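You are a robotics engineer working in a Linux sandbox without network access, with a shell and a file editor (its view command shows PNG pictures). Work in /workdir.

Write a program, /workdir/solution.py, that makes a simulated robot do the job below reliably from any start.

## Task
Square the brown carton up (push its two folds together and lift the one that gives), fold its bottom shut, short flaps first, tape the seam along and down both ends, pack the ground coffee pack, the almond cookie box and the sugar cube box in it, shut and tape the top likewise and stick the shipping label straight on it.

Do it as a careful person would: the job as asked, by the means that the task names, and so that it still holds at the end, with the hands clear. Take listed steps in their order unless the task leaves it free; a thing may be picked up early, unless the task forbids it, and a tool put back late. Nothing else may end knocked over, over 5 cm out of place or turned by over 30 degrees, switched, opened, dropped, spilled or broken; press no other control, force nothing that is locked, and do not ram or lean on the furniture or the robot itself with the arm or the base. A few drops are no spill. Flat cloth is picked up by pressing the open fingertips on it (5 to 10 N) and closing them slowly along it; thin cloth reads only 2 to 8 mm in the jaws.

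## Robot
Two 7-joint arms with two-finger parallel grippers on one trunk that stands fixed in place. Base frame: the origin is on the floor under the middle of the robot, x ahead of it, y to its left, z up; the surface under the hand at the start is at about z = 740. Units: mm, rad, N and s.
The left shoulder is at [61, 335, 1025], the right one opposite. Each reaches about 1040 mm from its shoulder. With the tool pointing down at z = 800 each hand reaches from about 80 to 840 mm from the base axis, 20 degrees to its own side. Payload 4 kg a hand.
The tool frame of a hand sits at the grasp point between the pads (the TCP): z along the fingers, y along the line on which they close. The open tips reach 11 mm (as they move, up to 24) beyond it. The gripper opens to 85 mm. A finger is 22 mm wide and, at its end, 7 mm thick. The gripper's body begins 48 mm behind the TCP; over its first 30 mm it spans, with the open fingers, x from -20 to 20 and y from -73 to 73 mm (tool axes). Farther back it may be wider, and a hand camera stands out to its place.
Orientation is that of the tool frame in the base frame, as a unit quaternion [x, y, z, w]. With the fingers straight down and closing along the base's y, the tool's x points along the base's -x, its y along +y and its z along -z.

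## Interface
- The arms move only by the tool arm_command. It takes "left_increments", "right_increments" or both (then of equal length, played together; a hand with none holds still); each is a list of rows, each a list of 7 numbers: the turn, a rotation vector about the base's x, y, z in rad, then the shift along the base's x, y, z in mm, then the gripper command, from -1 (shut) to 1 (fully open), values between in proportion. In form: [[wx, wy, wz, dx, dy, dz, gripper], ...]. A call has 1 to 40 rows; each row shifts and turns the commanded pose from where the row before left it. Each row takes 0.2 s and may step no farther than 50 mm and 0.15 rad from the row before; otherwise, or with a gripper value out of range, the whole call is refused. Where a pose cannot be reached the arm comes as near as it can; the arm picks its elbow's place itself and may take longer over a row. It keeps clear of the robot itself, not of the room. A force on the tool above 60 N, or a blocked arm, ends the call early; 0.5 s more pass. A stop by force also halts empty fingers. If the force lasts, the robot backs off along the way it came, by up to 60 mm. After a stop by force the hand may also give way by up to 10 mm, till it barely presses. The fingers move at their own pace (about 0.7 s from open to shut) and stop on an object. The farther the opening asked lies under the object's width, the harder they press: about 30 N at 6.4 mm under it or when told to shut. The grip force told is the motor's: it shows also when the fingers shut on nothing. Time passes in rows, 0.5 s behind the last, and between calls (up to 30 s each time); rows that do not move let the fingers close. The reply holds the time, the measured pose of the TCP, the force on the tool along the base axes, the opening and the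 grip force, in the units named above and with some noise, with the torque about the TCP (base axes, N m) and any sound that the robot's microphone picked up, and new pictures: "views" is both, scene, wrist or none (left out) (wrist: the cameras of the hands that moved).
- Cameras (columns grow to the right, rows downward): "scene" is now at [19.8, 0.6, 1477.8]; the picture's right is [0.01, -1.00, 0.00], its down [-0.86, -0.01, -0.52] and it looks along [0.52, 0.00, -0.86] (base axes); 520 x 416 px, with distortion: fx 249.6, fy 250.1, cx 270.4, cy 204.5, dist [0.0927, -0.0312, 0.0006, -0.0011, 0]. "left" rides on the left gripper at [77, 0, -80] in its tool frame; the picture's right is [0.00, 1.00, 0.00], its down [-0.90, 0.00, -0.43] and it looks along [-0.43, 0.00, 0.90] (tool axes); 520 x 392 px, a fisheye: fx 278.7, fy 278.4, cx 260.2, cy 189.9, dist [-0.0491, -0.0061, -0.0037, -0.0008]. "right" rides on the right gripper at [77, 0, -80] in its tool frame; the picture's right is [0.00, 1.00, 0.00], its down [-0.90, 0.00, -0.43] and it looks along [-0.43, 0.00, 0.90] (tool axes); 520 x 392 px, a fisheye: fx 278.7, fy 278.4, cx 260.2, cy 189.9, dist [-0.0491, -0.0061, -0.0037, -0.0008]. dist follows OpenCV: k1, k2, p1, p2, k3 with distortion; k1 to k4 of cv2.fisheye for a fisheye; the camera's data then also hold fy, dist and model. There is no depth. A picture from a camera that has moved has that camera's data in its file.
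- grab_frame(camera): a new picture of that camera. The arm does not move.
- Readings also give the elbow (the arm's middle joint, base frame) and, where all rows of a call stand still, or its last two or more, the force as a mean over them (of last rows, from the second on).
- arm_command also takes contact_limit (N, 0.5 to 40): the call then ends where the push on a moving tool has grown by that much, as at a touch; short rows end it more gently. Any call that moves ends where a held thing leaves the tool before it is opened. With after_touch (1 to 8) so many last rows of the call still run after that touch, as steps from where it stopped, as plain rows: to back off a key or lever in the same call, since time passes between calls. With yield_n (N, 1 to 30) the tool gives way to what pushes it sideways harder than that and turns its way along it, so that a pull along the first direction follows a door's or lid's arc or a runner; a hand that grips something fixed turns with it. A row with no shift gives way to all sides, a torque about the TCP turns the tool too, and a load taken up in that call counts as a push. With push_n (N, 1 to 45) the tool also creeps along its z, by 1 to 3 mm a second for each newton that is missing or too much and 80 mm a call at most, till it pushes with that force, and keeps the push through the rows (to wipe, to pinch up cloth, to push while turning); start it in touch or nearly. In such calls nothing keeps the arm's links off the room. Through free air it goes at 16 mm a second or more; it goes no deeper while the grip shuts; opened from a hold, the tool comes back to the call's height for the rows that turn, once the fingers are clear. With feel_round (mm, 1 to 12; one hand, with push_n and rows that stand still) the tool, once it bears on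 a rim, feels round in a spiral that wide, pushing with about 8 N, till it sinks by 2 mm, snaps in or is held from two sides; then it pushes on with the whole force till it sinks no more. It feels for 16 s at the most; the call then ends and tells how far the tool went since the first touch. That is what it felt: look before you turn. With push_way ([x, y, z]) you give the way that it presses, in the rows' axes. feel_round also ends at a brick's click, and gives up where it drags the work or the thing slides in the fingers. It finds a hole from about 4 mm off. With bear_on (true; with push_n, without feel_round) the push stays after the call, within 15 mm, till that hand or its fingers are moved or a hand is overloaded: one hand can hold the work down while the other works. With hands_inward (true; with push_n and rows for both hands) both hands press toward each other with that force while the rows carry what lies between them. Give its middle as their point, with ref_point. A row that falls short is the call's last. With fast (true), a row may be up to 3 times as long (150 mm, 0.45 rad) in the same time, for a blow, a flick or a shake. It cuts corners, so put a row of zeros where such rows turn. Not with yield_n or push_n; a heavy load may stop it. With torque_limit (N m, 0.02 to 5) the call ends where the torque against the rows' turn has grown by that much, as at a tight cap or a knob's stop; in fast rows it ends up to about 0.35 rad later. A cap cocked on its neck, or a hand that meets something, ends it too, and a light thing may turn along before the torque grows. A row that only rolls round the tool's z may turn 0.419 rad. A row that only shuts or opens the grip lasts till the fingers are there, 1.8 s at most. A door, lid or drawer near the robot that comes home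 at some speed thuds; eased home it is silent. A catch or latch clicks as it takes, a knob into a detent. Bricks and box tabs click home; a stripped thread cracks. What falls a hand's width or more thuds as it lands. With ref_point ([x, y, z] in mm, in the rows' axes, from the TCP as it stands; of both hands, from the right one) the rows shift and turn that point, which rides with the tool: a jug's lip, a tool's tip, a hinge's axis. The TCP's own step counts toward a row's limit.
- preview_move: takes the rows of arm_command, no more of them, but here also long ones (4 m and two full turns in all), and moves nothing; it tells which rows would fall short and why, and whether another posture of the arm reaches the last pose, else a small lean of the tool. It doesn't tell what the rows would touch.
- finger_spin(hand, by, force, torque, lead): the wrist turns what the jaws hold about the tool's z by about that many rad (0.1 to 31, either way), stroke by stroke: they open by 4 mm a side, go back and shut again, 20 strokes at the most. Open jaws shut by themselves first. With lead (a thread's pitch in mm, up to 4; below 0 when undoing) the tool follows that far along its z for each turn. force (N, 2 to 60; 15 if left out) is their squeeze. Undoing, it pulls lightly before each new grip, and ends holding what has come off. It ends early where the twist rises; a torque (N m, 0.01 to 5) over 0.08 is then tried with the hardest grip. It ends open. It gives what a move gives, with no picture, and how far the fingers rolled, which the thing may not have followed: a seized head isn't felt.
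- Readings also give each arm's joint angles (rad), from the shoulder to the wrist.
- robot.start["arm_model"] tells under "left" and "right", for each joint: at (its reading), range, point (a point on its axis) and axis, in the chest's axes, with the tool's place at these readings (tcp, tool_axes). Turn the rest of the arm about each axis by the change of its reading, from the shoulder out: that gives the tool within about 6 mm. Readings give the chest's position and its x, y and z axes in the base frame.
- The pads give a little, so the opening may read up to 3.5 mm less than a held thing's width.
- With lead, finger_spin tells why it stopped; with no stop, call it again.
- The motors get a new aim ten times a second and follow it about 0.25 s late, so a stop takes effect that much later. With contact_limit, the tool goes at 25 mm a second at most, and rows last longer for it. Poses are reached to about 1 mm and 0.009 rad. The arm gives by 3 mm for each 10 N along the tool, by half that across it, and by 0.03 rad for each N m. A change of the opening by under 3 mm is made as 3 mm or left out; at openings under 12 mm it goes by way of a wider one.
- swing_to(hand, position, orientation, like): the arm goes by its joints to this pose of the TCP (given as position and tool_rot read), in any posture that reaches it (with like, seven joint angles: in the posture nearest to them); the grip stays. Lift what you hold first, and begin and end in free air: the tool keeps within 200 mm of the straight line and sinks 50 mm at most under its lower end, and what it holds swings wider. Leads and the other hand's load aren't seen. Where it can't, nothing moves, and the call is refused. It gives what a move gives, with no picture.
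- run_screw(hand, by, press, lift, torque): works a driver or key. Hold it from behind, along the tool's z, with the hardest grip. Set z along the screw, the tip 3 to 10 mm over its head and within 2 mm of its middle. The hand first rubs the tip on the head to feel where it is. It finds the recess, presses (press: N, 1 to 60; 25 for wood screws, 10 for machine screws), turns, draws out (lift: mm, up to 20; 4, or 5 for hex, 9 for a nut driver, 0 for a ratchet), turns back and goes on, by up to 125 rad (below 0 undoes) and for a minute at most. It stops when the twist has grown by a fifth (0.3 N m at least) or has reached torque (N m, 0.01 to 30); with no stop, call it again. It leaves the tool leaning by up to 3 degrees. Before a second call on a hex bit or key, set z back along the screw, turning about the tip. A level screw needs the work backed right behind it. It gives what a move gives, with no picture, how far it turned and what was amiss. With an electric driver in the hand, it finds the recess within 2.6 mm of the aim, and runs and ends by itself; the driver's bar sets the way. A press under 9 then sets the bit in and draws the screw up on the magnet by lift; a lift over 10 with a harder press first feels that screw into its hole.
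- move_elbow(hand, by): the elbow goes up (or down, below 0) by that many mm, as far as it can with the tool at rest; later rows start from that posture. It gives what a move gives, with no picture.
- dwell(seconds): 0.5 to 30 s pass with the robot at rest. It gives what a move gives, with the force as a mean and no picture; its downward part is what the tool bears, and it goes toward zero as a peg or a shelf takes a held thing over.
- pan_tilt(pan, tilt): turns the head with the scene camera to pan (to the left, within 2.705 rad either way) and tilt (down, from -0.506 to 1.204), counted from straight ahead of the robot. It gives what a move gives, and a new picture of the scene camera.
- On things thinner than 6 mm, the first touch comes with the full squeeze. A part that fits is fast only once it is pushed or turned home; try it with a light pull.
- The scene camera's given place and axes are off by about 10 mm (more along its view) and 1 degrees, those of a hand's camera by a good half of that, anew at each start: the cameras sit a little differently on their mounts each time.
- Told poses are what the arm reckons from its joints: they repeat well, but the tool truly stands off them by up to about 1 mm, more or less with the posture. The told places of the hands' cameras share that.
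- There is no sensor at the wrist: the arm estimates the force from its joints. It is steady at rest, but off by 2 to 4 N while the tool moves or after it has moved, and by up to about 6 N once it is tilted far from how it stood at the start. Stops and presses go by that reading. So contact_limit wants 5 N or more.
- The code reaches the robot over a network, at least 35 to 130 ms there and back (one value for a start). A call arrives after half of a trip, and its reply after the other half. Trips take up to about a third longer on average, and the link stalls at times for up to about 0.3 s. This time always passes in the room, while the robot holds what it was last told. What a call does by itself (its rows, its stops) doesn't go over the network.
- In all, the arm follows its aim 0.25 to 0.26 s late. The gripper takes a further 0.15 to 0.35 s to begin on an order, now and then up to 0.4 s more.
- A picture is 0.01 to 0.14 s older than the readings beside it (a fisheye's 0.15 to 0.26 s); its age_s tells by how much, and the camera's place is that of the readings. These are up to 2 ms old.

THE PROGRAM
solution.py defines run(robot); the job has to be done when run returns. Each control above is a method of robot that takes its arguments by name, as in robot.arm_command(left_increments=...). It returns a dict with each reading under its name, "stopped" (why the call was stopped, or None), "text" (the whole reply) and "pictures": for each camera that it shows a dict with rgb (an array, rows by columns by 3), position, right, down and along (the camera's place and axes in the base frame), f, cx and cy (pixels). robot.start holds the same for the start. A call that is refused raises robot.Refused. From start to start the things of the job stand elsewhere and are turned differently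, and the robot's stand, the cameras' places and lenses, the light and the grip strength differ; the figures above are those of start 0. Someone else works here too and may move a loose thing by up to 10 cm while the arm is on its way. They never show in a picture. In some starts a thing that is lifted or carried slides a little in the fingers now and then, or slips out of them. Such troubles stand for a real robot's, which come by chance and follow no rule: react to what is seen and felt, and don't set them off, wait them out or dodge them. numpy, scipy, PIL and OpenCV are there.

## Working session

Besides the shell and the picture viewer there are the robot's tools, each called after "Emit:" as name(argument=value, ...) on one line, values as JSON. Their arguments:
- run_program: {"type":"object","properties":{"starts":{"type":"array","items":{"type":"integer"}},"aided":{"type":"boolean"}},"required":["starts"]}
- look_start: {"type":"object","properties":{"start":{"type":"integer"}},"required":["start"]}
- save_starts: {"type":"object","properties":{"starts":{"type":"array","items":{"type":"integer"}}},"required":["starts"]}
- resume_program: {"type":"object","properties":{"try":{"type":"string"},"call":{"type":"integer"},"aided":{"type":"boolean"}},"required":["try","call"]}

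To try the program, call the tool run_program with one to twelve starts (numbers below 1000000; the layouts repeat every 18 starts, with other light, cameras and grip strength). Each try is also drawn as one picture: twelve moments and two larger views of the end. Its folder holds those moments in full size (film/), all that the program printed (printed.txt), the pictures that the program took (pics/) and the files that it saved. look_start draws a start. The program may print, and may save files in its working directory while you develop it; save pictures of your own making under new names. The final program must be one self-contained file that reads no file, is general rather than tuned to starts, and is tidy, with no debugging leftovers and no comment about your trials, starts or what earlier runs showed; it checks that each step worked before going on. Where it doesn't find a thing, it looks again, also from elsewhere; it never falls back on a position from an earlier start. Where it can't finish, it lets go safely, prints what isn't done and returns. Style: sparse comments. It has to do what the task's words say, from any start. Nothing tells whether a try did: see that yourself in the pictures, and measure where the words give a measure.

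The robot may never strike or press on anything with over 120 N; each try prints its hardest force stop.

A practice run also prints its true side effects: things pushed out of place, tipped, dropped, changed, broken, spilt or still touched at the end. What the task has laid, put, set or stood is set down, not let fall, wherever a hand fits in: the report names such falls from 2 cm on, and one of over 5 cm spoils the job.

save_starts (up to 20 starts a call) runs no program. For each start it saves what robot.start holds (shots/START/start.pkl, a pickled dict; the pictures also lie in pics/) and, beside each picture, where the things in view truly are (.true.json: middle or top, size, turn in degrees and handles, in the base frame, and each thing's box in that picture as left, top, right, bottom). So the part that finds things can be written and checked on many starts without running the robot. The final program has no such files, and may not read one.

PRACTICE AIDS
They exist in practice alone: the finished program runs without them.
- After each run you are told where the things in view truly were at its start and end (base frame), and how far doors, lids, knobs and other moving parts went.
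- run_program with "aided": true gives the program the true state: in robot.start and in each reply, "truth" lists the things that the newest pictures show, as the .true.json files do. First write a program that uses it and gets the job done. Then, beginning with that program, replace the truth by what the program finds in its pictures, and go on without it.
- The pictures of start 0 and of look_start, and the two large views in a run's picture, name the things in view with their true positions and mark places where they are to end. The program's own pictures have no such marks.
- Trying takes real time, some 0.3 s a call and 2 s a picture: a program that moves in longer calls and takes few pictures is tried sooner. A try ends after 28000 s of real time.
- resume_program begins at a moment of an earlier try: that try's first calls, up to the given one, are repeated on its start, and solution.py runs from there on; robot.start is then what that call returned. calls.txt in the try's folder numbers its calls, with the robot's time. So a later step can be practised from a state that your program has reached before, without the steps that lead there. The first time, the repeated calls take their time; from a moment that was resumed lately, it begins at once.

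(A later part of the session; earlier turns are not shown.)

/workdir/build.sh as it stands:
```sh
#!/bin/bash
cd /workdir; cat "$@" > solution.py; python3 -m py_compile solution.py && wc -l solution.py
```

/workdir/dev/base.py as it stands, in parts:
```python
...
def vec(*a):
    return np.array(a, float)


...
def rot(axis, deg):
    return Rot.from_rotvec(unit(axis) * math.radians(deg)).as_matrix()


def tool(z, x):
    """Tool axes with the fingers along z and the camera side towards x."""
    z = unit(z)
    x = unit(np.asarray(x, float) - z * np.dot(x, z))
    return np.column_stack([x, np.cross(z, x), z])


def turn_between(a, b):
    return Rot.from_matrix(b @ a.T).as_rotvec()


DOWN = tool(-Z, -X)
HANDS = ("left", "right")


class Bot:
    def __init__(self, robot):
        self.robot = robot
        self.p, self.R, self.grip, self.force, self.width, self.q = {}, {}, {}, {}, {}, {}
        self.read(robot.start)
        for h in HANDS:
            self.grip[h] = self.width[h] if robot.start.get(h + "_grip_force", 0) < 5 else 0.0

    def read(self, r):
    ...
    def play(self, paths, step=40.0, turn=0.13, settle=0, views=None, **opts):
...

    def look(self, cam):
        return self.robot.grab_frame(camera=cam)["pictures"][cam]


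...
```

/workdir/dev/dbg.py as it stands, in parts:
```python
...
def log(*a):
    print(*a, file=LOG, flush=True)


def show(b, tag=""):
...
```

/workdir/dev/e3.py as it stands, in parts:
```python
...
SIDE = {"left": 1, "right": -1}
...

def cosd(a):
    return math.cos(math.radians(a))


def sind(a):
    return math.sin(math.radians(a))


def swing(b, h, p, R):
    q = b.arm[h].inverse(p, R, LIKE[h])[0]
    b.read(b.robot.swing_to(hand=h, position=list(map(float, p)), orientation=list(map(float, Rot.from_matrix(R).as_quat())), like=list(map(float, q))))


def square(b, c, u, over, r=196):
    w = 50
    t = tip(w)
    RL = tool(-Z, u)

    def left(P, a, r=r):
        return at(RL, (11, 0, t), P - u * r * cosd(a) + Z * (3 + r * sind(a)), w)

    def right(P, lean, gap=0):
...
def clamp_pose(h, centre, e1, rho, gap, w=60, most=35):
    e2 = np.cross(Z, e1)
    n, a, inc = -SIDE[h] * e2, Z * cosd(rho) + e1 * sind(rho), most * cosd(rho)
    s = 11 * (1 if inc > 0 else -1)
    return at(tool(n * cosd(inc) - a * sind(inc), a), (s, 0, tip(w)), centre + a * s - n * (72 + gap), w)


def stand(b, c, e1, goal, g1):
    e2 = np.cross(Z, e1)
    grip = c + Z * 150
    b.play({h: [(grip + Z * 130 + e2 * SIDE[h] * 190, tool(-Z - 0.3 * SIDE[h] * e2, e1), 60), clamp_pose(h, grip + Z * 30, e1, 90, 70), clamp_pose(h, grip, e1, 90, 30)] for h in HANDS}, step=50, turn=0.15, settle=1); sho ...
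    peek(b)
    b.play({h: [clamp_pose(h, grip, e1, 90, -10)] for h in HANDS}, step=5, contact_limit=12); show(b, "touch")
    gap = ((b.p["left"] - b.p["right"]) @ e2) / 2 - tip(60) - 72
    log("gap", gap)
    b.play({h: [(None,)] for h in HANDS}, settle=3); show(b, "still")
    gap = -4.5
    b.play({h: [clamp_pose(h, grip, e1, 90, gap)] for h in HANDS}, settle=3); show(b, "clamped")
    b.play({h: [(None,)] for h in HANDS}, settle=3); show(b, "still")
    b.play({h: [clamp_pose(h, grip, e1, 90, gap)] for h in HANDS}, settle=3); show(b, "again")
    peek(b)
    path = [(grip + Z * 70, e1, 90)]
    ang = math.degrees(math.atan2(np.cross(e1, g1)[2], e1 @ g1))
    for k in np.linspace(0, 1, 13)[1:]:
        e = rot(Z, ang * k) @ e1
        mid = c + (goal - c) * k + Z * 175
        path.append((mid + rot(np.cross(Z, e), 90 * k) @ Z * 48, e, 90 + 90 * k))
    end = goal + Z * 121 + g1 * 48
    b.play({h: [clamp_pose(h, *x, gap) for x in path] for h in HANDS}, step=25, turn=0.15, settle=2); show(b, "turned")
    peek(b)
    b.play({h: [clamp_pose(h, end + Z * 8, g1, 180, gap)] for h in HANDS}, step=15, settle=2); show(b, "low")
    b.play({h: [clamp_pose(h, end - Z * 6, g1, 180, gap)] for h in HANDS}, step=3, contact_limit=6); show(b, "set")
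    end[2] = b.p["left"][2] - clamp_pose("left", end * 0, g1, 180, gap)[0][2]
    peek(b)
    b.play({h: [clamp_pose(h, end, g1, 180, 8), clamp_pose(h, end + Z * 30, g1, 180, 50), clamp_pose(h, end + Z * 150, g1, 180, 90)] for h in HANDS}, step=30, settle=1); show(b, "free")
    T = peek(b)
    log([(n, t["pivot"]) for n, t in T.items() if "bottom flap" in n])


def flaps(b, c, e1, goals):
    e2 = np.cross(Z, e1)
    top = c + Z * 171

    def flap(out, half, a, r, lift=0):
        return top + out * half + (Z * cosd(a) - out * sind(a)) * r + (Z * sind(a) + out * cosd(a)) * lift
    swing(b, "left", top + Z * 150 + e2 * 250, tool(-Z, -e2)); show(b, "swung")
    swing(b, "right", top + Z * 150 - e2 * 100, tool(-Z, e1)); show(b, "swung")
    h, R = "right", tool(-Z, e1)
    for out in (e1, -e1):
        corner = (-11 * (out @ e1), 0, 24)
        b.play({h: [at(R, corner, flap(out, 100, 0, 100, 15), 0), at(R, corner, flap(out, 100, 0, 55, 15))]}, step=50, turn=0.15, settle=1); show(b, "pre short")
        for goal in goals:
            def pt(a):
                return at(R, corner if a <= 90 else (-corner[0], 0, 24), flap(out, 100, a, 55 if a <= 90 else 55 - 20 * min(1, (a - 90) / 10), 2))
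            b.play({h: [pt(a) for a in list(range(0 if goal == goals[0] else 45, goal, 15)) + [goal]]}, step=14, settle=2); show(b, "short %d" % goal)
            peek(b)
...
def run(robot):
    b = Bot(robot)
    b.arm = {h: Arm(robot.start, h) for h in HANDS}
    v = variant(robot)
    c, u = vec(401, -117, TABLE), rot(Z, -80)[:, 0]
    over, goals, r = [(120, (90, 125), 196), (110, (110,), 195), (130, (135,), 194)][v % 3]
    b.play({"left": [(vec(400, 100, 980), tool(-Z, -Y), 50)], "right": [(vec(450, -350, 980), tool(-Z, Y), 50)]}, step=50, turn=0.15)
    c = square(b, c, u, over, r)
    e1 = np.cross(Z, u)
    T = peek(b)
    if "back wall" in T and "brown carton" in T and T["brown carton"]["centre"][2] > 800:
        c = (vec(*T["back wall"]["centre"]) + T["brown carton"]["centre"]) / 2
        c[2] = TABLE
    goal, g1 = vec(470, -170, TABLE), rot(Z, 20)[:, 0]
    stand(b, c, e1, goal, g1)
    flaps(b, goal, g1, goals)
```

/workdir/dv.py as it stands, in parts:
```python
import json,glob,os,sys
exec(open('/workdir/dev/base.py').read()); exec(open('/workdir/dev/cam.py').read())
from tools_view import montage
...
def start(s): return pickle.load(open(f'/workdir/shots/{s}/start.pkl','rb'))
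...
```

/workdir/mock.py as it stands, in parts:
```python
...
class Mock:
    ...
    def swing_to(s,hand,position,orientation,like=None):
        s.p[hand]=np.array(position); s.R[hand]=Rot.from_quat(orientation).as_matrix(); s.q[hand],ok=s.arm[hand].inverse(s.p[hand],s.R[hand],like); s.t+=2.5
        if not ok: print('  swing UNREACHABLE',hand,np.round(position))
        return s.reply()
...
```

```bash
cd /workdir; cat > dev/kin.py <<'E'


class Arm:
    """Kinematics of one arm, in the base frame."""

    def __init__(self, start, hand):
        m = start["arm_model"][hand]
        axes, chest = np.array(start["chest axes"], float).T, vec(*start["chest position"])
        self.side = SIDE[hand]
        self.at, self.range = vec(*m["at"]), np.array(m["range"])
        self.point = np.array(m["point"]) @ axes.T + chest
        self.axis = np.array(m["axis"]) @ axes.T
        self.axis /= np.linalg.norm(self.axis, axis=1, keepdims=True)
        self.tcp = axes @ m["tcp"] + chest
        self.R = Rot.from_matrix(axes @ np.array(m["tool_axes"]).T).as_matrix()
        self.K = np.array([np.cross(np.eye(3), a) for a in self.axis])
        self.KK = self.K @ self.K

    def forward(self, q):
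        d = (q - self.at)[:, None, None]
        turns = np.eye(3) + np.sin(d) * self.K + (1 - np.cos(d)) * self.KK
        R, t, points, axes = np.eye(3), np.zeros(3), np.zeros((7, 3)), np.zeros((7, 3))
        for i in range(7):
            points[i], axes[i] = R @ self.point[i] + t, R @ self.axis[i]
            R = R @ turns[i]
            t = points[i] - R @ self.point[i]
        return R @ self.tcp + t, R @ self.R, points, axes

    def inverse(self, p, R, q, rounds=40, fixed=None):
        q = np.array(q, float)
        for _ in range(rounds):
            tcp, Rq, points, axes = self.forward(q)
            e = np.concatenate([(p - tcp) / 300, turn_between(Rq, R)])
            if e @ e < 2e-5:
                return q, True
            J = np.vstack([np.cross(axes, tcp - points).T / 300, axes.T])
            if fixed is not None:
                J[:, fixed] = 0
            dq = J.T @ np.linalg.solve(J @ J.T + 1e-3 * np.eye(6), e)
            q = np.clip(q + dq * min(1, 0.4 / max(np.abs(dq).max(), 1e-9)), self.range[:, 0], self.range[:, 1])
        return q, False

    def ease(self, q):
        """How far a posture is from the joints' ends, a straight wrist, the table and the other arm."""
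        elbow = self.forward(q)[2][3]
        room = np.minimum(q - self.range[:, 0], self.range[:, 1] - q) * [1, 1, 1, 3, 1, 2, 1]
        return min(room.min(), 0.25 + 0.6 * abs(q[5]), (self.side * elbow[1] - 110) / 200, (elbow[2] - 900) / 250)

    def follow(self, q, poses, floor=-1.0):
        """The least ease along a path that starts in posture q."""
        p, R = self.forward(q)[:2]
        worst = 9.0
        for p1, R1, *_ in poses:
            a = turn_between(R, R1)
            n = int(max(np.linalg.norm(p1 - p) / 90, np.linalg.norm(a) / 0.3)) + 1
            for k in range(1, n + 1):
                q, ok = self.inverse(p + (p1 - p) * k / n, Rot.from_rotvec(a * k / n).as_matrix() @ R, q, 8)
                worst = min(worst, self.ease(q)) if ok else -1.0
                if worst <= floor:
                    return worst
            p, R = p1, R1
        return worst

    def postures(self, p, R):
        """Postures that reach a pose, for several places of the elbow and both ways of the wrist."""
        out = []
        for q3 in (-0.6, -0.3, -0.9, 0.0, -1.2, 0.3):
            for q5, q7 in ((0, 0), (0, 2), (0, -2), (-1.8, 0), (1.8, 0), (-1.8, 2), (-1.8, -2)):
                q, ok = self.inverse(p, R, [-0.1, 0.7, q3, 1.7, q5, 1.1, q7], 25, fixed=2)
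                if ok:
                    other = q.copy()
                    other[[4, 6]] -= math.pi * np.sign(q[[4, 6]])
                    other[5] *= -1
                    out += [q, other]
                    break
        return out

    def best(self, poses):
        """The ease and the first posture of the easiest way along a path; a wrist bent the usual way is preferred."""
        top, choice = -1.0, None
        for q in self.postures(*poses[0][:2]):
            toll = 0.15 * (q[5] < 0)
            score = min(self.follow(q, poses, top + toll), 0.6) - toll
            if score > top:
                top, choice = score, q
        return top, choice
E
python - <<'E'
s=open('dev/base.py').read()
s=s.replace('HANDS = ("left", "right")','HANDS = ("left", "right")\nSIDE = {"left": 1, "right": -1}\nTABLE = 740.0')
s=s.replace('''def tool(z, x):''','''def cosd(a):
    return math.cos(math.radians(a))


def sind(a):
    return math.sin(math.radians(a))


def tool(z, x):''')
s=s.replace('''        self.read(robot.start)
''','''        self.arm = {h: Arm(robot.start, h) for h in HANDS}
        self.read(robot.start)
''')
s=s.replace('''    def look(self, cam):''','''    def swing(self, h, p, R, q):
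        quat = Rot.from_matrix(R).as_quat()
        self.read(self.robot.swing_to(hand=h, position=list(map(float, p)), orientation=quat.tolist(), like=q.tolist()))

    def ready(self, paths):
        """Brings each hand to the first pose of its path, in a posture that suits the whole of it."""
        straight = {}
        for h, poses in paths.items():
            now = self.arm[h].follow(self.q[h], poses)
            score, q = (now, None) if now > 0.35 else self.arm[h].best(poses)
            log("   ready", h, "%.2f %.2f" % (now, score), None if q is None else np.round(q, 2))
            if q is not None and score > now + 0.05:
                try:
                    self.swing(h, *poses[0][:2], q)
                except self.robot.Refused as e:
                    log("   refused", e)
            straight[h] = poses[:1]
        self.play(straight, step=50, turn=0.15)

    def look(self, cam):''')
open('dev/base.py','w').write(s)
s=open('dev/e3.py').read()
s=s[s.index("def square"):]
s="\n\n"+s
s=s.replace('''    b.play({h: [(grip + Z * 130 + e2 * SIDE[h] * 190, tool(-Z - 0.3 * SIDE[h] * e2, e1), 60), clamp_pose(h, grip + Z * 30, e1, 90, 70), clamp_pose(h, grip, e1, 90, 30)] for h in HANDS}, step=50, turn=0.15, settle=1); show(b, "pre clamp")''',
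'''    path = [(grip + Z * 70, e1, 90)]
    ang = math.degrees(math.atan2(np.cross(e1, g1)[2], e1 @ g1))
    for k in np.linspace(0, 1, 13)[1:]:
        e = rot(Z, ang * k) @ e1
        mid = c + (goal - c) * k + Z * 175
        path.append((mid + rot(np.cross(Z, e), 90 * k) @ Z * 48, e, 90 + 90 * k))
    end = goal + Z * 121 + g1 * 48
    b.play({"left": [(b.p["left"] + e2 * 130 + Z * 20,)]}, step=50)
    b.ready({h: [clamp_pose(h, grip + Z * 90, e1, 90, 80), clamp_pose(h, grip, e1, 90, 0)] + [clamp_pose(h, *x, 0) for x in path[::3]] + [clamp_pose(h, end, g1, 180, 0), clamp_pose(h, end + Z * 100, g1, 180, 60)] for h in HANDS}); show(b, "ready")
    b.play({h: [clamp_pose(h, grip, e1, 90, 30)] for h in HANDS}, step=50, turn=0.15, settle=1); show(b, "pre clamp")''')
i=s.index("    path = [(grip + Z * 70",s.index('"again"')); j=s.index("    b.play({h: [clamp_pose(h, *x, gap)")
s=s[:i]+s[j:]
s=s.replace("clamp_pose(h, end + Z * 150, g1, 180, 90)","clamp_pose(h, end + Z * 100, g1, 180, 60)")
s=s.replace('''    swing(b, "left", top + Z * 150 + e2 * 250, tool(-Z, -e2)); show(b, "swung")
    swing(b, "right", top + Z * 150 - e2 * 100, tool(-Z, e1)); show(b, "swung")
''','''    for h, p, R in (("left", top + Z * 120 + e2 * 250, tool(-Z, -e2)), ("right", top + Z * 150 - e2 * 100, tool(-Z, e1))):
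        b.swing(h, p, R, b.arm[h].best([(p, R)])[1]); show(b, "swung")
''')
open('dev/e3.py','w').write(s)
E
./build.sh dev/base.py dev/cam.py dev/kin.py dev/dbg.py dev/e3.py; time python mock.py 4 2>&1 | cut -c1-170 | tail -40; grep "  ready" tmp/log.txt;  grep -A1 -E "^(pre clamp|turned|free|swung|pre long)" tmp/log.txt | grep " q " | cut -c1-130
```

```text
464 solution.py
start 4
  t=102 calls=66 pics=24
   ready left -1.00 0.18 [ 0.15  0.89  0.    2.42 -1.89  1.63  1.73]
   ready right 0.46 0.46 None
        q 0.27,1.17,-0.06,2.28,-2.03,1.66,1.87 e242,373,1402 g0 | -0.84,1.26,-0.44,1.55,-0.62,1.60,1.02 e186,-355,1426 g0
        q -0.17,0.78,-0.91,2.06,-2.68,0.20,0.40 e242,373,1402 g0 | -0.29,0.91,-0.08,1.26,-0.70,1.60,-0.78 e186,-355,1426 g0
        q -0.47,0.73,-1.15,2.16,-2.58,0.08,0.34 e242,373,1402 g0 | -0.36,0.95,-0.06,1.04,-0.67,1.80,-0.84 e186,-355,1426 g0
        q 0.25,0.34,-0.60,1.56,0.20,1.30,0.34 e242,373,1402 g0 | -0.36,0.95,-0.06,1.04,-0.67,1.80,-0.84 e186,-355,1426 g0
        q 0.25,0.34,-0.60,1.56,0.20,1.30,0.34 e242,373,1402 g0 | -0.25,0.40,-0.60,1.38,0.22,1.43,0.00 e186,-355,1426 g0
        q 0.02,0.47,-0.82,1.93,0.03,0.27,0.52 e242,373,1402 g0 | -0.78,0.93,-1.13,1.40,0.15,1.37,1.70 e186,-355,1426 g0
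real	0m0.708s
user	0m0.821s
sys	0m0.046s
```

```bash
cd /workdir; sed -i 's/vec(470, -170, TABLE), rot(Z, 20)/vec(480, -190, TABLE), rot(Z, 15)/' dev/e3.py; ./build.sh dev/base.py dev/cam.py dev/kin.py dev/dbg.py dev/e3.py; python mock.py 4 22 40 2>&1 | cut -c1-170 | tail; grep "  ready" tmp/log.txt
```

```text
464 solution.py
start 4
  t=101 calls=66 pics=24
start 22
  t=87 calls=58 pics=20
start 40
  t=90 calls=58 pics=20
   ready left -1.00 0.28 [ 0.15  0.89  0.    2.42 -1.9   1.63  1.73]
   ready right 0.56 0.56 None
```

Emit:
run_program(starts=[4,22,40], aided=true)

```text
start 4: the program ran to its end; ended at 113 s after 66 calls; force stops 0; side effects: none; picture: runs/013_start4/film.png
truly, at the start (base frame, mm): brown carton middle [401.0, -117.0, 742.0], turned -80.0 degrees; ground coffee pack middle [268.0, 71.0, 760.0], turned 168.0 degrees; brown carton inside top [357.0, -125.0, 813.0], turned -80.0 degrees; almond cookie box middle [273.0, 234.0, 759.0], turned 123.0 degrees; sugar cube box middle [446.0, 121.0, 755.0], turned -172.0 degrees; shipping label middle [545.0, 132.0, 815.0], turned -78.0 degrees; label feeder middle [575.0, 138.0, 777.0], turned -78.0 degrees; red napkin middle [553.0, 371.0, 748.0], its own corners [[522.0, 498.0, 741.0], [591.0, 316.0, 754.0], [569.0, 418.0, 755.0], [680.0, 365.0, 749.0]], 36% lying open; brown carton back wall middle [426.0, -255.0, 751.0], turned to 178.0 degrees (shut 90.0, open 0.0); brown carton left wall middle [396.0, -87.0, 748.0], turned to 2.0 degrees (shut 90.0, open 0.0); brown carton left top flap middle [477.0, -73.0, 748.0], turned to 0.0 degrees (shut 90.0, open 0.0); brown carton back top flap middle [511.0, -239.0, 751.0], turned to 0.0 degrees (shut 90.0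, open 0.0); brown carton front top flap middle [486.0, -102.0, 742.0], turned to 0.0 degrees (shut 90.0, open 0.0); brown carton left bottom flap middle [315.0, -102.0, 748.0], turned to 0.0 degrees (shut 90.0, open 0.0); brown carton back bottom flap middle [341.0, -270.0, 751.0], turned to 0.0 degrees (shut 90.0, open 0.0); brown carton front bottom flap middle [316.0, -132.0, 742.0], turned to 0.0 degrees (shut 90.0, open 0.0)
truly, at the end (base frame, mm): brown carton middle [476.0, -146.0, 742.0], turned -99.0 degrees; ground coffee pack middle [268.0, 71.0, 760.0], turned 168.0 degrees; brown carton inside top [432.0, -140.0, 814.0], turned -99.0 degrees; almond cookie box middle [273.0, 234.0, 759.0], turned 123.0 degrees; sugar cube box middle [446.0, 121.0, 755.0], turned -172.0 degrees; shipping label middle [545.0, 132.0, 815.0], turned -78.0 degrees; brown carton back wall middle [461.0, -243.0, 845.0], turned to 134.5 degrees (shut 90.0, open 0.0); brown carton back top flap middle [547.0, -256.0, 845.0], turned to -0.1 degrees (shut 90.0, open 0.0); brown carton back bottom flap middle [376.0, -230.0, 845.0], turned to 0.0 degrees (shut 90.0, open 0.0); brown carton left wall middle [484.0, -95.0, 795.0], turned to 45.5 degrees (shut 90.0, open 0.0); brown carton left bottom flap middle [402.0, -82.0, 795.0], turned to 0.1 degrees (shut 90.0, open 0.0); brown carton left top flap middle [565.0, -107.0, 795.0], turned to 0.1 degrees (shut 90.0, open 0.0); brown carton right bottom flap middle [372.0, -282.0, 793.0], turned to 1.1 degrees (shut 90.0, open 0.0); brown carton front bottom flap middle [391.0, -133.0, 742.0], turned to -0.0 degrees (shut 90.0, open 0.0); brown carton front top flap middle [561.0, -159.0, 742.0], turned to 1.0 degrees (shut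 90.0, open 0.0); red tape gun middle [462.0, -479.0, 769.0], turned -1.0 degrees
truly, parts that move: brown carton back wall turns from 90 (shut) to 0 (open) degrees: 178 at the start, 51.8 to 178 on the way, 134.5 at the end; brown carton left wall turns from 90 (shut) to 0 (open) degrees: 2 at the start, 2 to 128.2 on the way, 45.5 at the end; brown carton left top flap turns from 90 (shut) to 0 (open) degrees: 0 at the start, 0 to 0.1 on the way, 0.1 at the end; brown carton back top flap turns from 90 (shut) to 0 (open) degrees: 0 at the start, -2.5 to 0 on the way, -0.1 at the end; brown carton front top flap turns from 90 (shut) to 0 (open) degrees: 0 at the start, 0 to 1.3 on the way, 1 at the end; brown carton left bottom flap turns from 90 (shut) to 0 (open) degrees: 0 at the start, 0 to 0.1 on the way, 0.1 at the end; brown carton back bottom flap turns from 90 (shut) to 0 (open) degrees: 0 at the start, 0 to 0 on the way, 0 at the end; brown carton front bottom flap turns from 90 (shut) to 0 (open) degrees: 0 at the start, 0 to 0 on the way, -0 at the end

start 22: the program ran to its end; ended at 104 s after 58 calls; force stops 0; side effects: none; picture: runs/013_start22/film.png
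truly, at the start (base frame, mm): brown carton middle [401.0, -117.0, 742.0], turned -80.0 degrees; ground coffee pack middle [268.0, 71.0, 760.0], turned 168.0 degrees; brown carton inside top [357.0, -125.0, 813.0], turned -80.0 degrees; almond cookie box middle [273.0, 234.0, 759.0], turned 123.0 degrees; sugar cube box middle [446.0, 121.0, 755.0], turned -172.0 degrees; shipping label middle [545.0, 132.0, 815.0], turned -78.0 degrees; label feeder middle [574.0, 138.0, 777.0], turned -78.0 degrees; red napkin middle [552.0, 371.0, 748.0], its own corners [[522.0, 498.0, 741.0], [591.0, 316.0, 754.0], [569.0, 418.0, 755.0], [680.0, 365.0, 749.0]], 36% lying open; brown carton left wall middle [396.0, -87.0, 748.0], turned to 2.0 degrees (shut 90.0, open 0.0); brown carton left top flap middle [477.0, -73.0, 748.0], turned to 0.0 degrees (shut 90.0, open 0.0); brown carton front top flap middle [486.0, -101.0, 742.0], turned to 0.0 degrees (shut 90.0, open 0.0); brown carton back wall middle [426.0, -254.0, 751.0], turned to 178.0 degrees (shut 90.0, open 0.0); brown carton back top flap middle [511.0, -239.0, 751.0], turned to 0.0 degrees (shut 90.0, open 0.0); brown carton left bottom flap middle [315.0, -102.0, 748.0], turned to 0.0 degrees (shut 90.0, open 0.0); brown carton front bottom flap middle [316.0, -132.0, 742.0], turned to 0.0 degrees (shut 90.0, open 0.0); brown carton back bottom flap middle [341.0, -270.0, 751.0], turned to 0.0 degrees (shut 90.0, open 0.0)
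truly, at the end (base frame, mm): brown carton middle [400.0, -88.0, 742.0], turned -81.0 degrees; ground coffee pack middle [268.0, 71.0, 760.0], turned 168.0 degrees; brown carton inside top [356.0, -95.0, 813.0], turned -81.0 degrees; almond cookie box middle [273.0, 234.0, 759.0], turned 123.0 degrees; sugar cube box middle [446.0, 121.0, 755.0], turned -172.0 degrees; shipping label middle [545.0, 132.0, 815.0], turned -78.0 degrees; brown carton back top flap middle [502.0, -175.0, 841.0], turned to 0.0 degrees (shut 90.0, open 0.0); brown carton back wall middle [417.0, -189.0, 841.0], turned to 137.1 degrees (shut 90.0, open 0.0); brown carton right top flap middle [506.0, -225.0, 790.0], turned to -0.0 degrees (shut 90.0, open 0.0); brown carton right wall middle [425.0, -238.0, 790.0], turned to 42.9 degrees (shut 90.0, open 0.0); brown carton back bottom flap middle [331.0, -203.0, 841.0], turned to 0.1 degrees (shut 90.0, open 0.0); brown carton left top flap middle [473.0, -25.0, 793.0], turned to 0.0 degrees (shut 90.0, open 0.0); brown carton left wall middle [392.0, -38.0, 793.0], turned to 42.9 degrees (shut 90.0, open 0.0); brown carton front top flap middle [485.0, -74.0, 742.0], turned to 0.4 degrees (shut 90.0, open 0.0); brown carton right bottom flap middle [343.0, -251.0, 790.0], turned to 1.0 degrees (shut 90.0, open 0.0); brown carton left bottom flap middle [310.0, -52.0, 793.0], turned to 0.1 degrees (shut 90.0, open 0.0)
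truly, parts that move: brown carton left wall turns from 90 (shut) to 0 (open) degrees: 2 at the start, 2 to 117 on the way, 42.9 at the end; brown carton left top flap turns from 90 (shut) to 0 (open) degrees: 0 at the start, 0 to 0 on the way, 0 at the end; brown carton front top flap turns from 90 (shut) to 0 (open) degrees: 0 at the start, 0 to 0.4 on the way, 0.4 at the end; brown carton back wall turns from 90 (shut) to 0 (open) degrees: 178 at the start, 63 to 178 on the way, 137.1 at the end; brown carton back top flap turns from 90 (shut) to 0 (open) degrees: 0 at the start, 0 to 0 on the way, 0 at the end; brown carton left bottom flap turns from 90 (shut) to 0 (open) degrees: 0 at the start, 0 to 0.1 on the way, 0.1 at the end; brown carton front bottom flap turns from 90 (shut) to 0 (open) degrees: 0 at the start, 0 to 0.4 on the way, 0.4 at the end; brown carton back bottom flap turns from 90 (shut) to 0 (open) degrees: 0 at the start, 0 to 0.1 on the way, 0.1 at the end

start 40: the program ran to its end; ended at 103 s after 59 calls; force stops 1, the hardest at 60 N; side effects: none; picture: runs/013_start40/film.png
truly, at the start (base frame, mm): brown carton middle [401.0, -117.0, 742.0], turned -80.0 degrees; ground coffee pack middle [268.0, 71.0, 760.0], turned 168.0 degrees; brown carton inside top [357.0, -125.0, 813.0], turned -80.0 degrees; almond cookie box middle [273.0, 234.0, 759.0], turned 123.0 degrees; sugar cube box middle [446.0, 121.0, 755.0], turned -172.0 degrees; shipping label middle [545.0, 132.0, 815.0], turned -78.0 degrees; brown carton back top flap middle [511.0, -239.0, 751.0], turned to 0.0 degrees (shut 90.0, open 0.0); brown carton back wall middle [426.0, -255.0, 751.0], turned to 178.0 degrees (shut 90.0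, open 0.0); label feeder middle [575.0, 138.0, 777.0], turned -78.0 degrees; brown carton back bottom flap middle [341.0, -270.0, 751.0], turned to 0.0 degrees (shut 90.0, open 0.0); brown carton front top flap middle [486.0, -102.0, 742.0], turned to 0.0 degrees (shut 90.0, open 0.0); red tape gun middle [461.0, -443.0, 769.0], turned 3.0 degrees; brown carton left top flap middle [477.0, -73.0, 748.0], turned to 0.0 degrees (shut 90.0, open 0.0); brown carton left wall middle [396.0, -87.0, 748.0], turned to 2.0 degrees (shut 90.0, open 0.0); brown carton front bottom flap middle [316.0, -132.0, 742.0], turned to 0.0 degrees (shut 90.0, open 0.0); brown carton left bottom flap middle [315.0, -102.0, 748.0], turned to 0.0 degrees (shut 90.0, open 0.0)
truly, at the end (base frame, mm): brown carton middle [526.0, -89.0, 742.0], turned -115.0 degrees; ground coffee pack middle [268.0, 71.0, 760.0], turned 168.0 degrees; brown carton inside top [485.0, -70.0, 813.0], turned -115.0 degrees; almond cookie box middle [273.0, 234.0, 759.0], turned 123.0 degrees; sugar cube box middle [446.0, 121.0, 755.0], turned -172.0 degrees; shipping label middle [545.0, 132.0, 815.0], turned -78.0 degrees; brown carton back bottom flap middle [413.0, -126.0, 859.0], turned to 0.1 degrees (shut 90.0, open 0.0); brown carton back wall middle [491.0, -163.0, 859.0], turned to 125.7 degrees (shut 90.0, open 0.0); brown carton back top flap middle [570.0, -199.0, 860.0], turned to -1.1 degrees (shut 90.0, open 0.0); brown carton right top flap middle [541.0, -252.0, 800.0], turned to 1.2 degrees (shut 90.0, open 0.0); brown carton right wall middle [466.0, -218.0, 800.0], turned to 54.3 degrees (shut 90.0, open 0.0); brown carton right bottom flap middle [391.0, -182.0, 800.0], turned to 1.2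 degrees (shut 90.0, open 0.0); brown carton left bottom flap middle [477.0, 1.0, 802.0], turned to 0.2 degrees (shut 90.0, open 0.0); brown carton left wall middle [551.0, -34.0, 802.0], turned to 54.3 degrees (shut 90.0, open 0.0); brown carton left top flap middle [626.0, -69.0, 802.0], turned to 0.3 degrees (shut 90.0, open 0.0); brown carton front bottom flap middle [448.0, -52.0, 742.0], turned to 0.4 degrees (shut 90.0, open 0.0)
truly, parts that move: brown carton back top flap turns from 90 (shut) to 0 (open) degrees: 0 at the start, -1.9 to 0 on the way, -1.1 at the end; brown carton back wall turns from 90 (shut) to 0 (open) degrees: 178 at the start, 56.1 to 178 on the way, 125.7 at the end; brown carton back bottom flap turns from 90 (shut) to 0 (open) degrees: 0 at the start, 0 to 0.1 on the way, 0.1 at the end; brown carton front top flap turns from 90 (shut) to 0 (open) degrees: 0 at the start, 0 to 0.9 on the way, 0.9 at the end; brown carton left top flap turns from 90 (shut) to 0 (open) degrees: 0 at the start, 0 to 1.1 on the way, 0.3 at the end; brown carton left wall turns from 90 (shut) to 0 (open) degrees: 2 at the start, 2 to 123.9 on the way, 54.3 at the end; brown carton front bottom flap turns from 90 (shut) to 0 (open) degrees: 0 at the start, -0.1 to 0.4 on the way, 0.4 at the end; brown carton left bottom flap turns from 90 (shut) to 0 (open) degrees: 0 at the start, 0 to 0.2 on the way, 0.2 at the end
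```

```bash
cd /workdir; cat > lg <<'E'
#!/bin/bash
# lg RUN_start FROM TO : compact log
grep -v "^        q" runs/$1/log.txt | sed -e 's/stopped in //' -e 's/the force on the tool changed by as muc[a-z]*/touch/' -e 's/ \(bb\|bt\|fb\|ft\|lb\|lt\|rb\|rt\)=-\?[01]\b//g' | sed -n "${2:-1},${3:-400}p" | cut -c1-${4:-150}
E
chmod +x lg; for s in 4 22 40; do echo == $s; ./lg 013_start$s 1 36; done
```

```text
== 4
down t=5.0 |l 380,0,762 F0.1,0.2,1.0 w50 |r 446,-371,764 F0.9,0.5,1.0 w50
touch t=6.6 STOP:row 4 (right hand): touch |l 382,-7,762 F0.2,1.2,0.3 w50 |r 445,-364,764 F1.1,-0.2,-0.2 w50
span 340.18032292563885
open t=9.7 |l 385,-22,846 F-0.3,13.9,2.4 w50 |r 445,-369,761 F2.4,-11.5,-3.4 w50
   T  c=403,-127,801 yaw=-80.0 tilt=15 bw=178 lw=2
open t=12.6 |l 378,-2,920 F-2.5,31.2,14.2 w51 |r 439,-327,763 F3.9,-31.8,-10.6 w50
   T  c=396,-99,854 yaw=-79.0 tilt=27 bw=178 lw=2
open t=15.7 |l 401,-100,962 F-1.5,10.2,15.5 w51 |r 428,-266,771 F4.7,-14.3,3.3 w50
   T  c=405,-116,843 yaw=-81.0 tilt=88 bw=76 lw=104 rw=104
still t=17.1 |l 401,-100,962 F-1.6,10.0,15.6 w51 |r 428,-266,771 F4.6,-14.0,3.4 w50
right off t=18.9 |l 401,-105,962 F0.5,1.6,14.7 w51 |r 445,-367,880 F1.4,0.4,1.0 w50
over t=21.3 STOP:row 10 (left hand): the held thing left the tool; the comma |l 414,-201,924 F0.6,-0.1,0.0 w50 |r 445,-368,880 F1.4,0.6,1.2 w50
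   T  c=407,-146,826 yaw=99.0 tilt=130 bw=52 lw=128
back t=23.7 |l 399,-106,962 F-0.5,-0.5,3.2 w50 |r 445,-368,879 F1.3,0.6,1.1 w50
   T  c=398,-99,842 yaw=100.0 tilt=99 bw=81 lw=99 rw=99
let go t=25.6 |l 399,-106,1012 F0.7,0.8,1.2 w50 |r 445,-368,880 F1.3,0.5,1.1 w50
   T  c=388,-40,833 yaw=-80.0 tilt=64 bw=116 lw=64 rw=64
   T  c=388,-40,833 yaw=-80.0 tilt=64 bw=116 lw=64 rw=64
   ready left -1.00 0.10 [-0.36  0.94 -0.3   2.46 -1.63  1.34  1.82]
   ready right 0.55 0.55 None
ready t=35.8 |l 370,58,980 F1.3,1.0,0.6 w60 |r 430,-279,981 F1.7,-1.0,1.0 w60
pre clamp t=37.1 |l 378,9,890 F0.0,0.5,2.0 w60 |r 421,-229,890 F1.1,-1.3,1.4 w60
   T  c=388,-52,829 yaw=-80.0 tilt=59 bw=121 lw=59 rw=59
touch t=39.8 STOP:row 9 (left hand): touch |l 385,-22,889 F0.1,1.3,0.4 w60 |r 417,-201,890 F2.2,-2.6,2.4 w61
gap -0.01944651976180012
still t=41.2 |l 385,-22,890 F0.3,1.5,0.2 w60 |r 417,-202,890 F2.4,-2.6,2.5 w61
clamped t=42.5 |l 385,-23,890 F-1.1,6.4,1.0 w61 |r 416,-198,889 F3.3,-7.7,0.3 w62
still t=43.9 |l 385,-23,890 F-1.1,6.1,1.1 w61 |r 416,-198,889 F3.4,-7.1,0.2 w62
again t=45.3 |l 385,-26,890 F0.1,5.8,0.3 w60 |r 415,-195,890 F2.7,-6.3,0.2 w62
   T  c=390,-64,831 yaw=-80.0 tilt=58 bw=123 lw=57 rw=57
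turned t=50.4 |l 504,-92,928 F0.3,2.7,-0.7 w60 |r 548,-261,930 F2.3,-1.5,2.2 w60
   T  c=469,-170,875 yaw=-116.0 tilt=56 bw=136 lw=44 rt=3 rw=44
low t=52.2 |l 503,-90,882 F-0.0,3.2,-0.2 w60 |r 549,-264,882 F1.5,-1.0,4.1 w60
set t=53.8 |l 503,-91,868 F0.9,3.5,-0.9 w60 |r 550,-264,869 F0.6,-1.7,4.6 w61
   T  c=477,-184,833 yaw=-105.0 tilt=37 bt=-2 bw=156 lw=24 rw=24
free t=55.9 |l 485,-31,968 F0.3,0.0,0.2 w60 |r 566,-325,967 F1.4,-0.3,-0.2 w60
== 22
down t=5.0 |l 380,-0,763 F0.0,0.2,1.7 w50 |r 446,-372,764 F-0.7,-0.5,2.3 w50
touch t=6.6 STOP:row 4 (right hand): touch |l 382,-8,763 F-0.6,0.3,0.1 w50 |r 444,-364,764 F-1.5,-0.8,1.5 w50
span 339.86751578196856
open t=9.8 |l 385,-22,846 F-1.3,12.7,1.6 w50 |r 445,-370,762 F-0.0,-13.1,-1.6 w50
   T  c=403,-128,800 yaw=-80.0 tilt=14 bw=178 lw=2
open t=13.0 |l 386,-30,919 F0.4,11.0,9.7 w51 |r 438,-318,767 F2.4,-16.3,0.8 w51
   T  c=400,-101,820 yaw=-80.0 tilt=51 bw=123 lw=57 rw=57
open t=16.3 |l 394,-78,960 F-1.0,3.0,11.3 w43 |r 429,-274,765 F0.5,-7.8,1.9 w51
   T  c=400,-106,841 yaw=-80.0 tilt=79 bw=89 lw=91 rw=91
still t=17.9 |l 393,-78,958 F-0.7,4.1,9.8 w52 |r 429,-273,765 F0.2,-6.8,1.8 w51
right off t=19.7 |l 392,-78,952 F-0.4,1.0,-0.3 w49 |r 446,-378,875 F-0.9,-0.4,1.6 w50
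over t=22.0 |l 410,-172,948 F-0.1,1.6,1.4 w49 |r 446,-379,874 F0.3,-1.5,-0.6 w50
   T  c=423,-229,839 yaw=-81.0 tilt=63 bw=63 lw=117 rw=117
back t=24.0 |l 400,-105,958 F-1.3,0.4,-1.2 w49 |r 446,-378,875 F-0.9,-0.5,1.6 w50
   T  c=412,-180,856 yaw=-82.0 tilt=50 bw=94 lw=86 rw=86
let go t=26.0 heard=thud |l 398,-106,1014 F-0.3,0.6,0.7 w49 |r 446,-378,875 F-0.8,0.4,2.4 w50
      >> heard: thud
   T  c=412,-160,742 yaw=-80.0 tilt=0 bw=121 lw=59
   T  c=412,-160,742 yaw=-80.0 tilt=0 bw=121 lw=59
   ready left -1.00 0.28 [ 0.15  0.89  0.    2.42 -1.89  1.63  1.73]
   ready right 0.46 0.46 None
ready t=37.5 |l 384,-17,980 F-2.6,0.8,0.3 w60 |r 442,-354,979 F-0.1,1.5,0.2 w60
pre clamp t=38.9 |l 391,-67,890 F-2.7,-0.5,-0.4 w60 |r 434,-305,890 F1.1,0.4,3.9 w60
   T  c=406,-121,742 yaw=-81.0 tilt=0 bw=136 lw=44
touch t=41.5 |l 400,-104,891 F-2.9,4.2,1.2 w60 |r 428,-268,890 F-0.3,-5.0,-0.1 w61
gap -8.169917284892655
still t=43.0 |l 400,-105,891 F-2.6,4.0,1.4 w60 |r 428,-268,890 F-0.3,-5.3,-0.5 w61
clamped t=44.4 |l 398,-102,890 F-2.0,1.3,-0.1 w60 |r 428,-269,890 F-0.9,0.9,-0.0 w60
still t=45.9 |l 398,-102,890 F-2.0,1.3,-0.3 w60 |r 428,-269,890 F-0.9,1.0,-0.1 w60
again t=47.3 |l 398,-101,890 F-2.3,1.4,0.2 w60 |r 428,-271,890 F-0.9,1.5,0.1 w60
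   T  c=400,-88,742 yaw=-81.0 tilt=0 bw=137 lw=43
turned t=52.6 |l 504,-92,928 F-1.0,1.0,0.6 w60 |r 549,-264,928 F-0.1,0.7,3.9 w60
   T  c=400,-88,742 yaw=-81.0 tilt=0 bw=137 lw=43
low t=54.5 |l 503,-91,882 F-2.0,-0.4,-0.9 w60 |r 550,-264,882 F0.8,0.2,4.1 w60
set t=56.2 |l 503,-92,868 F-1.3,0.3,0.9 w60 |r 550,-264,868 F0.1,0.4,2.8 w60
   T  c=400,-88,742 yaw=-81.0 tilt=0 bw=137 lw=43
== 40
down t=5.0 |l 381,0,763 F-0.3,0.8,0.9 w50 |r 446,-372,764 F-0.5,-1.2,0.4 w50
touch t=6.6 STOP:row 4 (right hand): touch |l 382,-8,763 F-0.3,1.3,-0.1 w50 |r 444,-364,764 F0.1,-1.6,0.6 w50
span 339.68791904913274
open t=9.8 |l 385,-23,845 F-2.8,13.4,2.4 w50 |r 445,-370,762 F2.2,-14.1,-4.2 w50
   T  c=404,-127,797 yaw=-80.0 tilt=14 bw=178 lw=2
open t=12.3 STOP:row 9 (left hand): the force on the tool passed its limit a |l 384,-22,901 F-1.5,3.1,1.2 w50 |r 441,-330,764 F-0.4,-3.0,-0.2 w50
   T  c=400,-104,811 yaw=-79.0 tilt=43 bw=134 lw=46
open t=15.2 |l 394,-74,959 F-0.1,2.8,6.7 w50 |r 430,-281,766 F1.1,-5.8,0.2 w50
   T  c=400,-104,841 yaw=-80.0 tilt=78 bw=94 lw=86 rw=86
still t=16.7 |l 394,-74,959 F0.0,2.8,6.6 w50 |r 430,-281,766 F1.1,-5.8,0.4 w50
right off t=18.3 |l 393,-74,955 F-0.1,0.4,0.3 w50 |r 448,-387,877 F0.1,-1.7,1.1 w50
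over t=21.3 |l 421,-231,923 F0.2,3.3,11.8 w50 |r 449,-387,877 F1.1,-4.0,1.1 w50
   T  c=424,-248,842 yaw=-79.0 tilt=87 bw=56 lw=124 rw=124
back t=24.0 |l 398,-104,948 F0.0,-0.5,0.3 w50 |r 448,-386,876 F0.8,-1.1,0.9 w50
   T  c=412,-201,833 yaw=-80.0 tilt=64 bw=116 lw=64 rw=64
let go t=26.1 |l 399,-106,1015 F0.5,0.3,-0.9 w50 |r 448,-386,876 F1.2,-1.3,0.8 w50
   T  c=412,-201,833 yaw=-80.0 tilt=64 bw=116 lw=64 rw=64
   T  c=412,-201,833 yaw=-80.0 tilt=64 bw=116 lw=64 rw=64
   ready left -1.00 0.18 [-0.34  1.44 -1.2   2.29  0.67 -0.66 -0.63]
   ready right 0.12 0.46 [-1.19  1.48 -1.2   1.16 -0.16  1.81  0.31]
ready t=41.1 |l 395,-103,980 F-2.3,-0.7,2.0 w60 |r 454,-439,979 F1.3,-2.4,2.1 w60
pre clamp t=42.5 |l 403,-151,896 F-2.3,4.6,14.7 w62 |r 445,-390,891 F0.9,-2.4,2.6 w60
   T  c=411,-202,833 yaw=-80.0 tilt=64 bw=116 lw=64 rw=64
touch t=44.2 STOP:row 5 (left hand): touch |l 405,-163,902 F-2.8,1.1,8.1 w61 |r 442,-377,890 F0.8,-1.4,2.9 w60
gap 17.46921286928341
still t=45.6 |l 405,-163,902 F-2.7,1.1,7.9 w61 |r 442,-377,890 F0.7,-1.3,2.9 w60
clamped t=47.6 |l 409,-182,903 F-5.9,14.9,26.0 w62 |r 440,-359,890 F1.9,-10.6,0.6 w62
still t=49.0 |l 409,-182,903 F-5.3,13.0,26.2 w62 |r 440,-359,890 F1.6,-7.4,0.8 w62
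again t=50.4 |l 410,-184,902 F-5.7,18.8,44.2 w65 |r 439,-358,891 F1.3,-8.0,0.9 w62
   T  c=414,-215,837 yaw=-80.0 tilt=70 bw=110 lw=71 rw=70
turned t=51.9 STOP:row 5 (left hand): the held thing left the tool; the comman |l 414,-188,934 F-2.1,-0.1,1.5 w60 |r 445,-349,963 F0.5,-3.0,2.3 w60
   T  c=415,-221,864 yaw=-87.0 tilt=70 bw=120 lw=60 rw=60
low t=55.6 |l 504,-91,882 F-1.8,0.8,0.7 w60 |r 550,-264,882 F0.9,-2.4,4.3 w60
set t=57.5 |l 503,-90,868 F-1.6,2.6,2.5 w60 |r 550,-264,868 F1.6,-3.6,5.1 w60
   T  c=480,-177,845 yaw=-101.0 tilt=44 bt=-2 bw=161 lw=19 rt=3 rw=19
free t=59.6 |l 487,-31,968 F-1.3,-0.5,1.8 w60 |r 566,-326,967 F0.3,-1.2,1.8 w60
```

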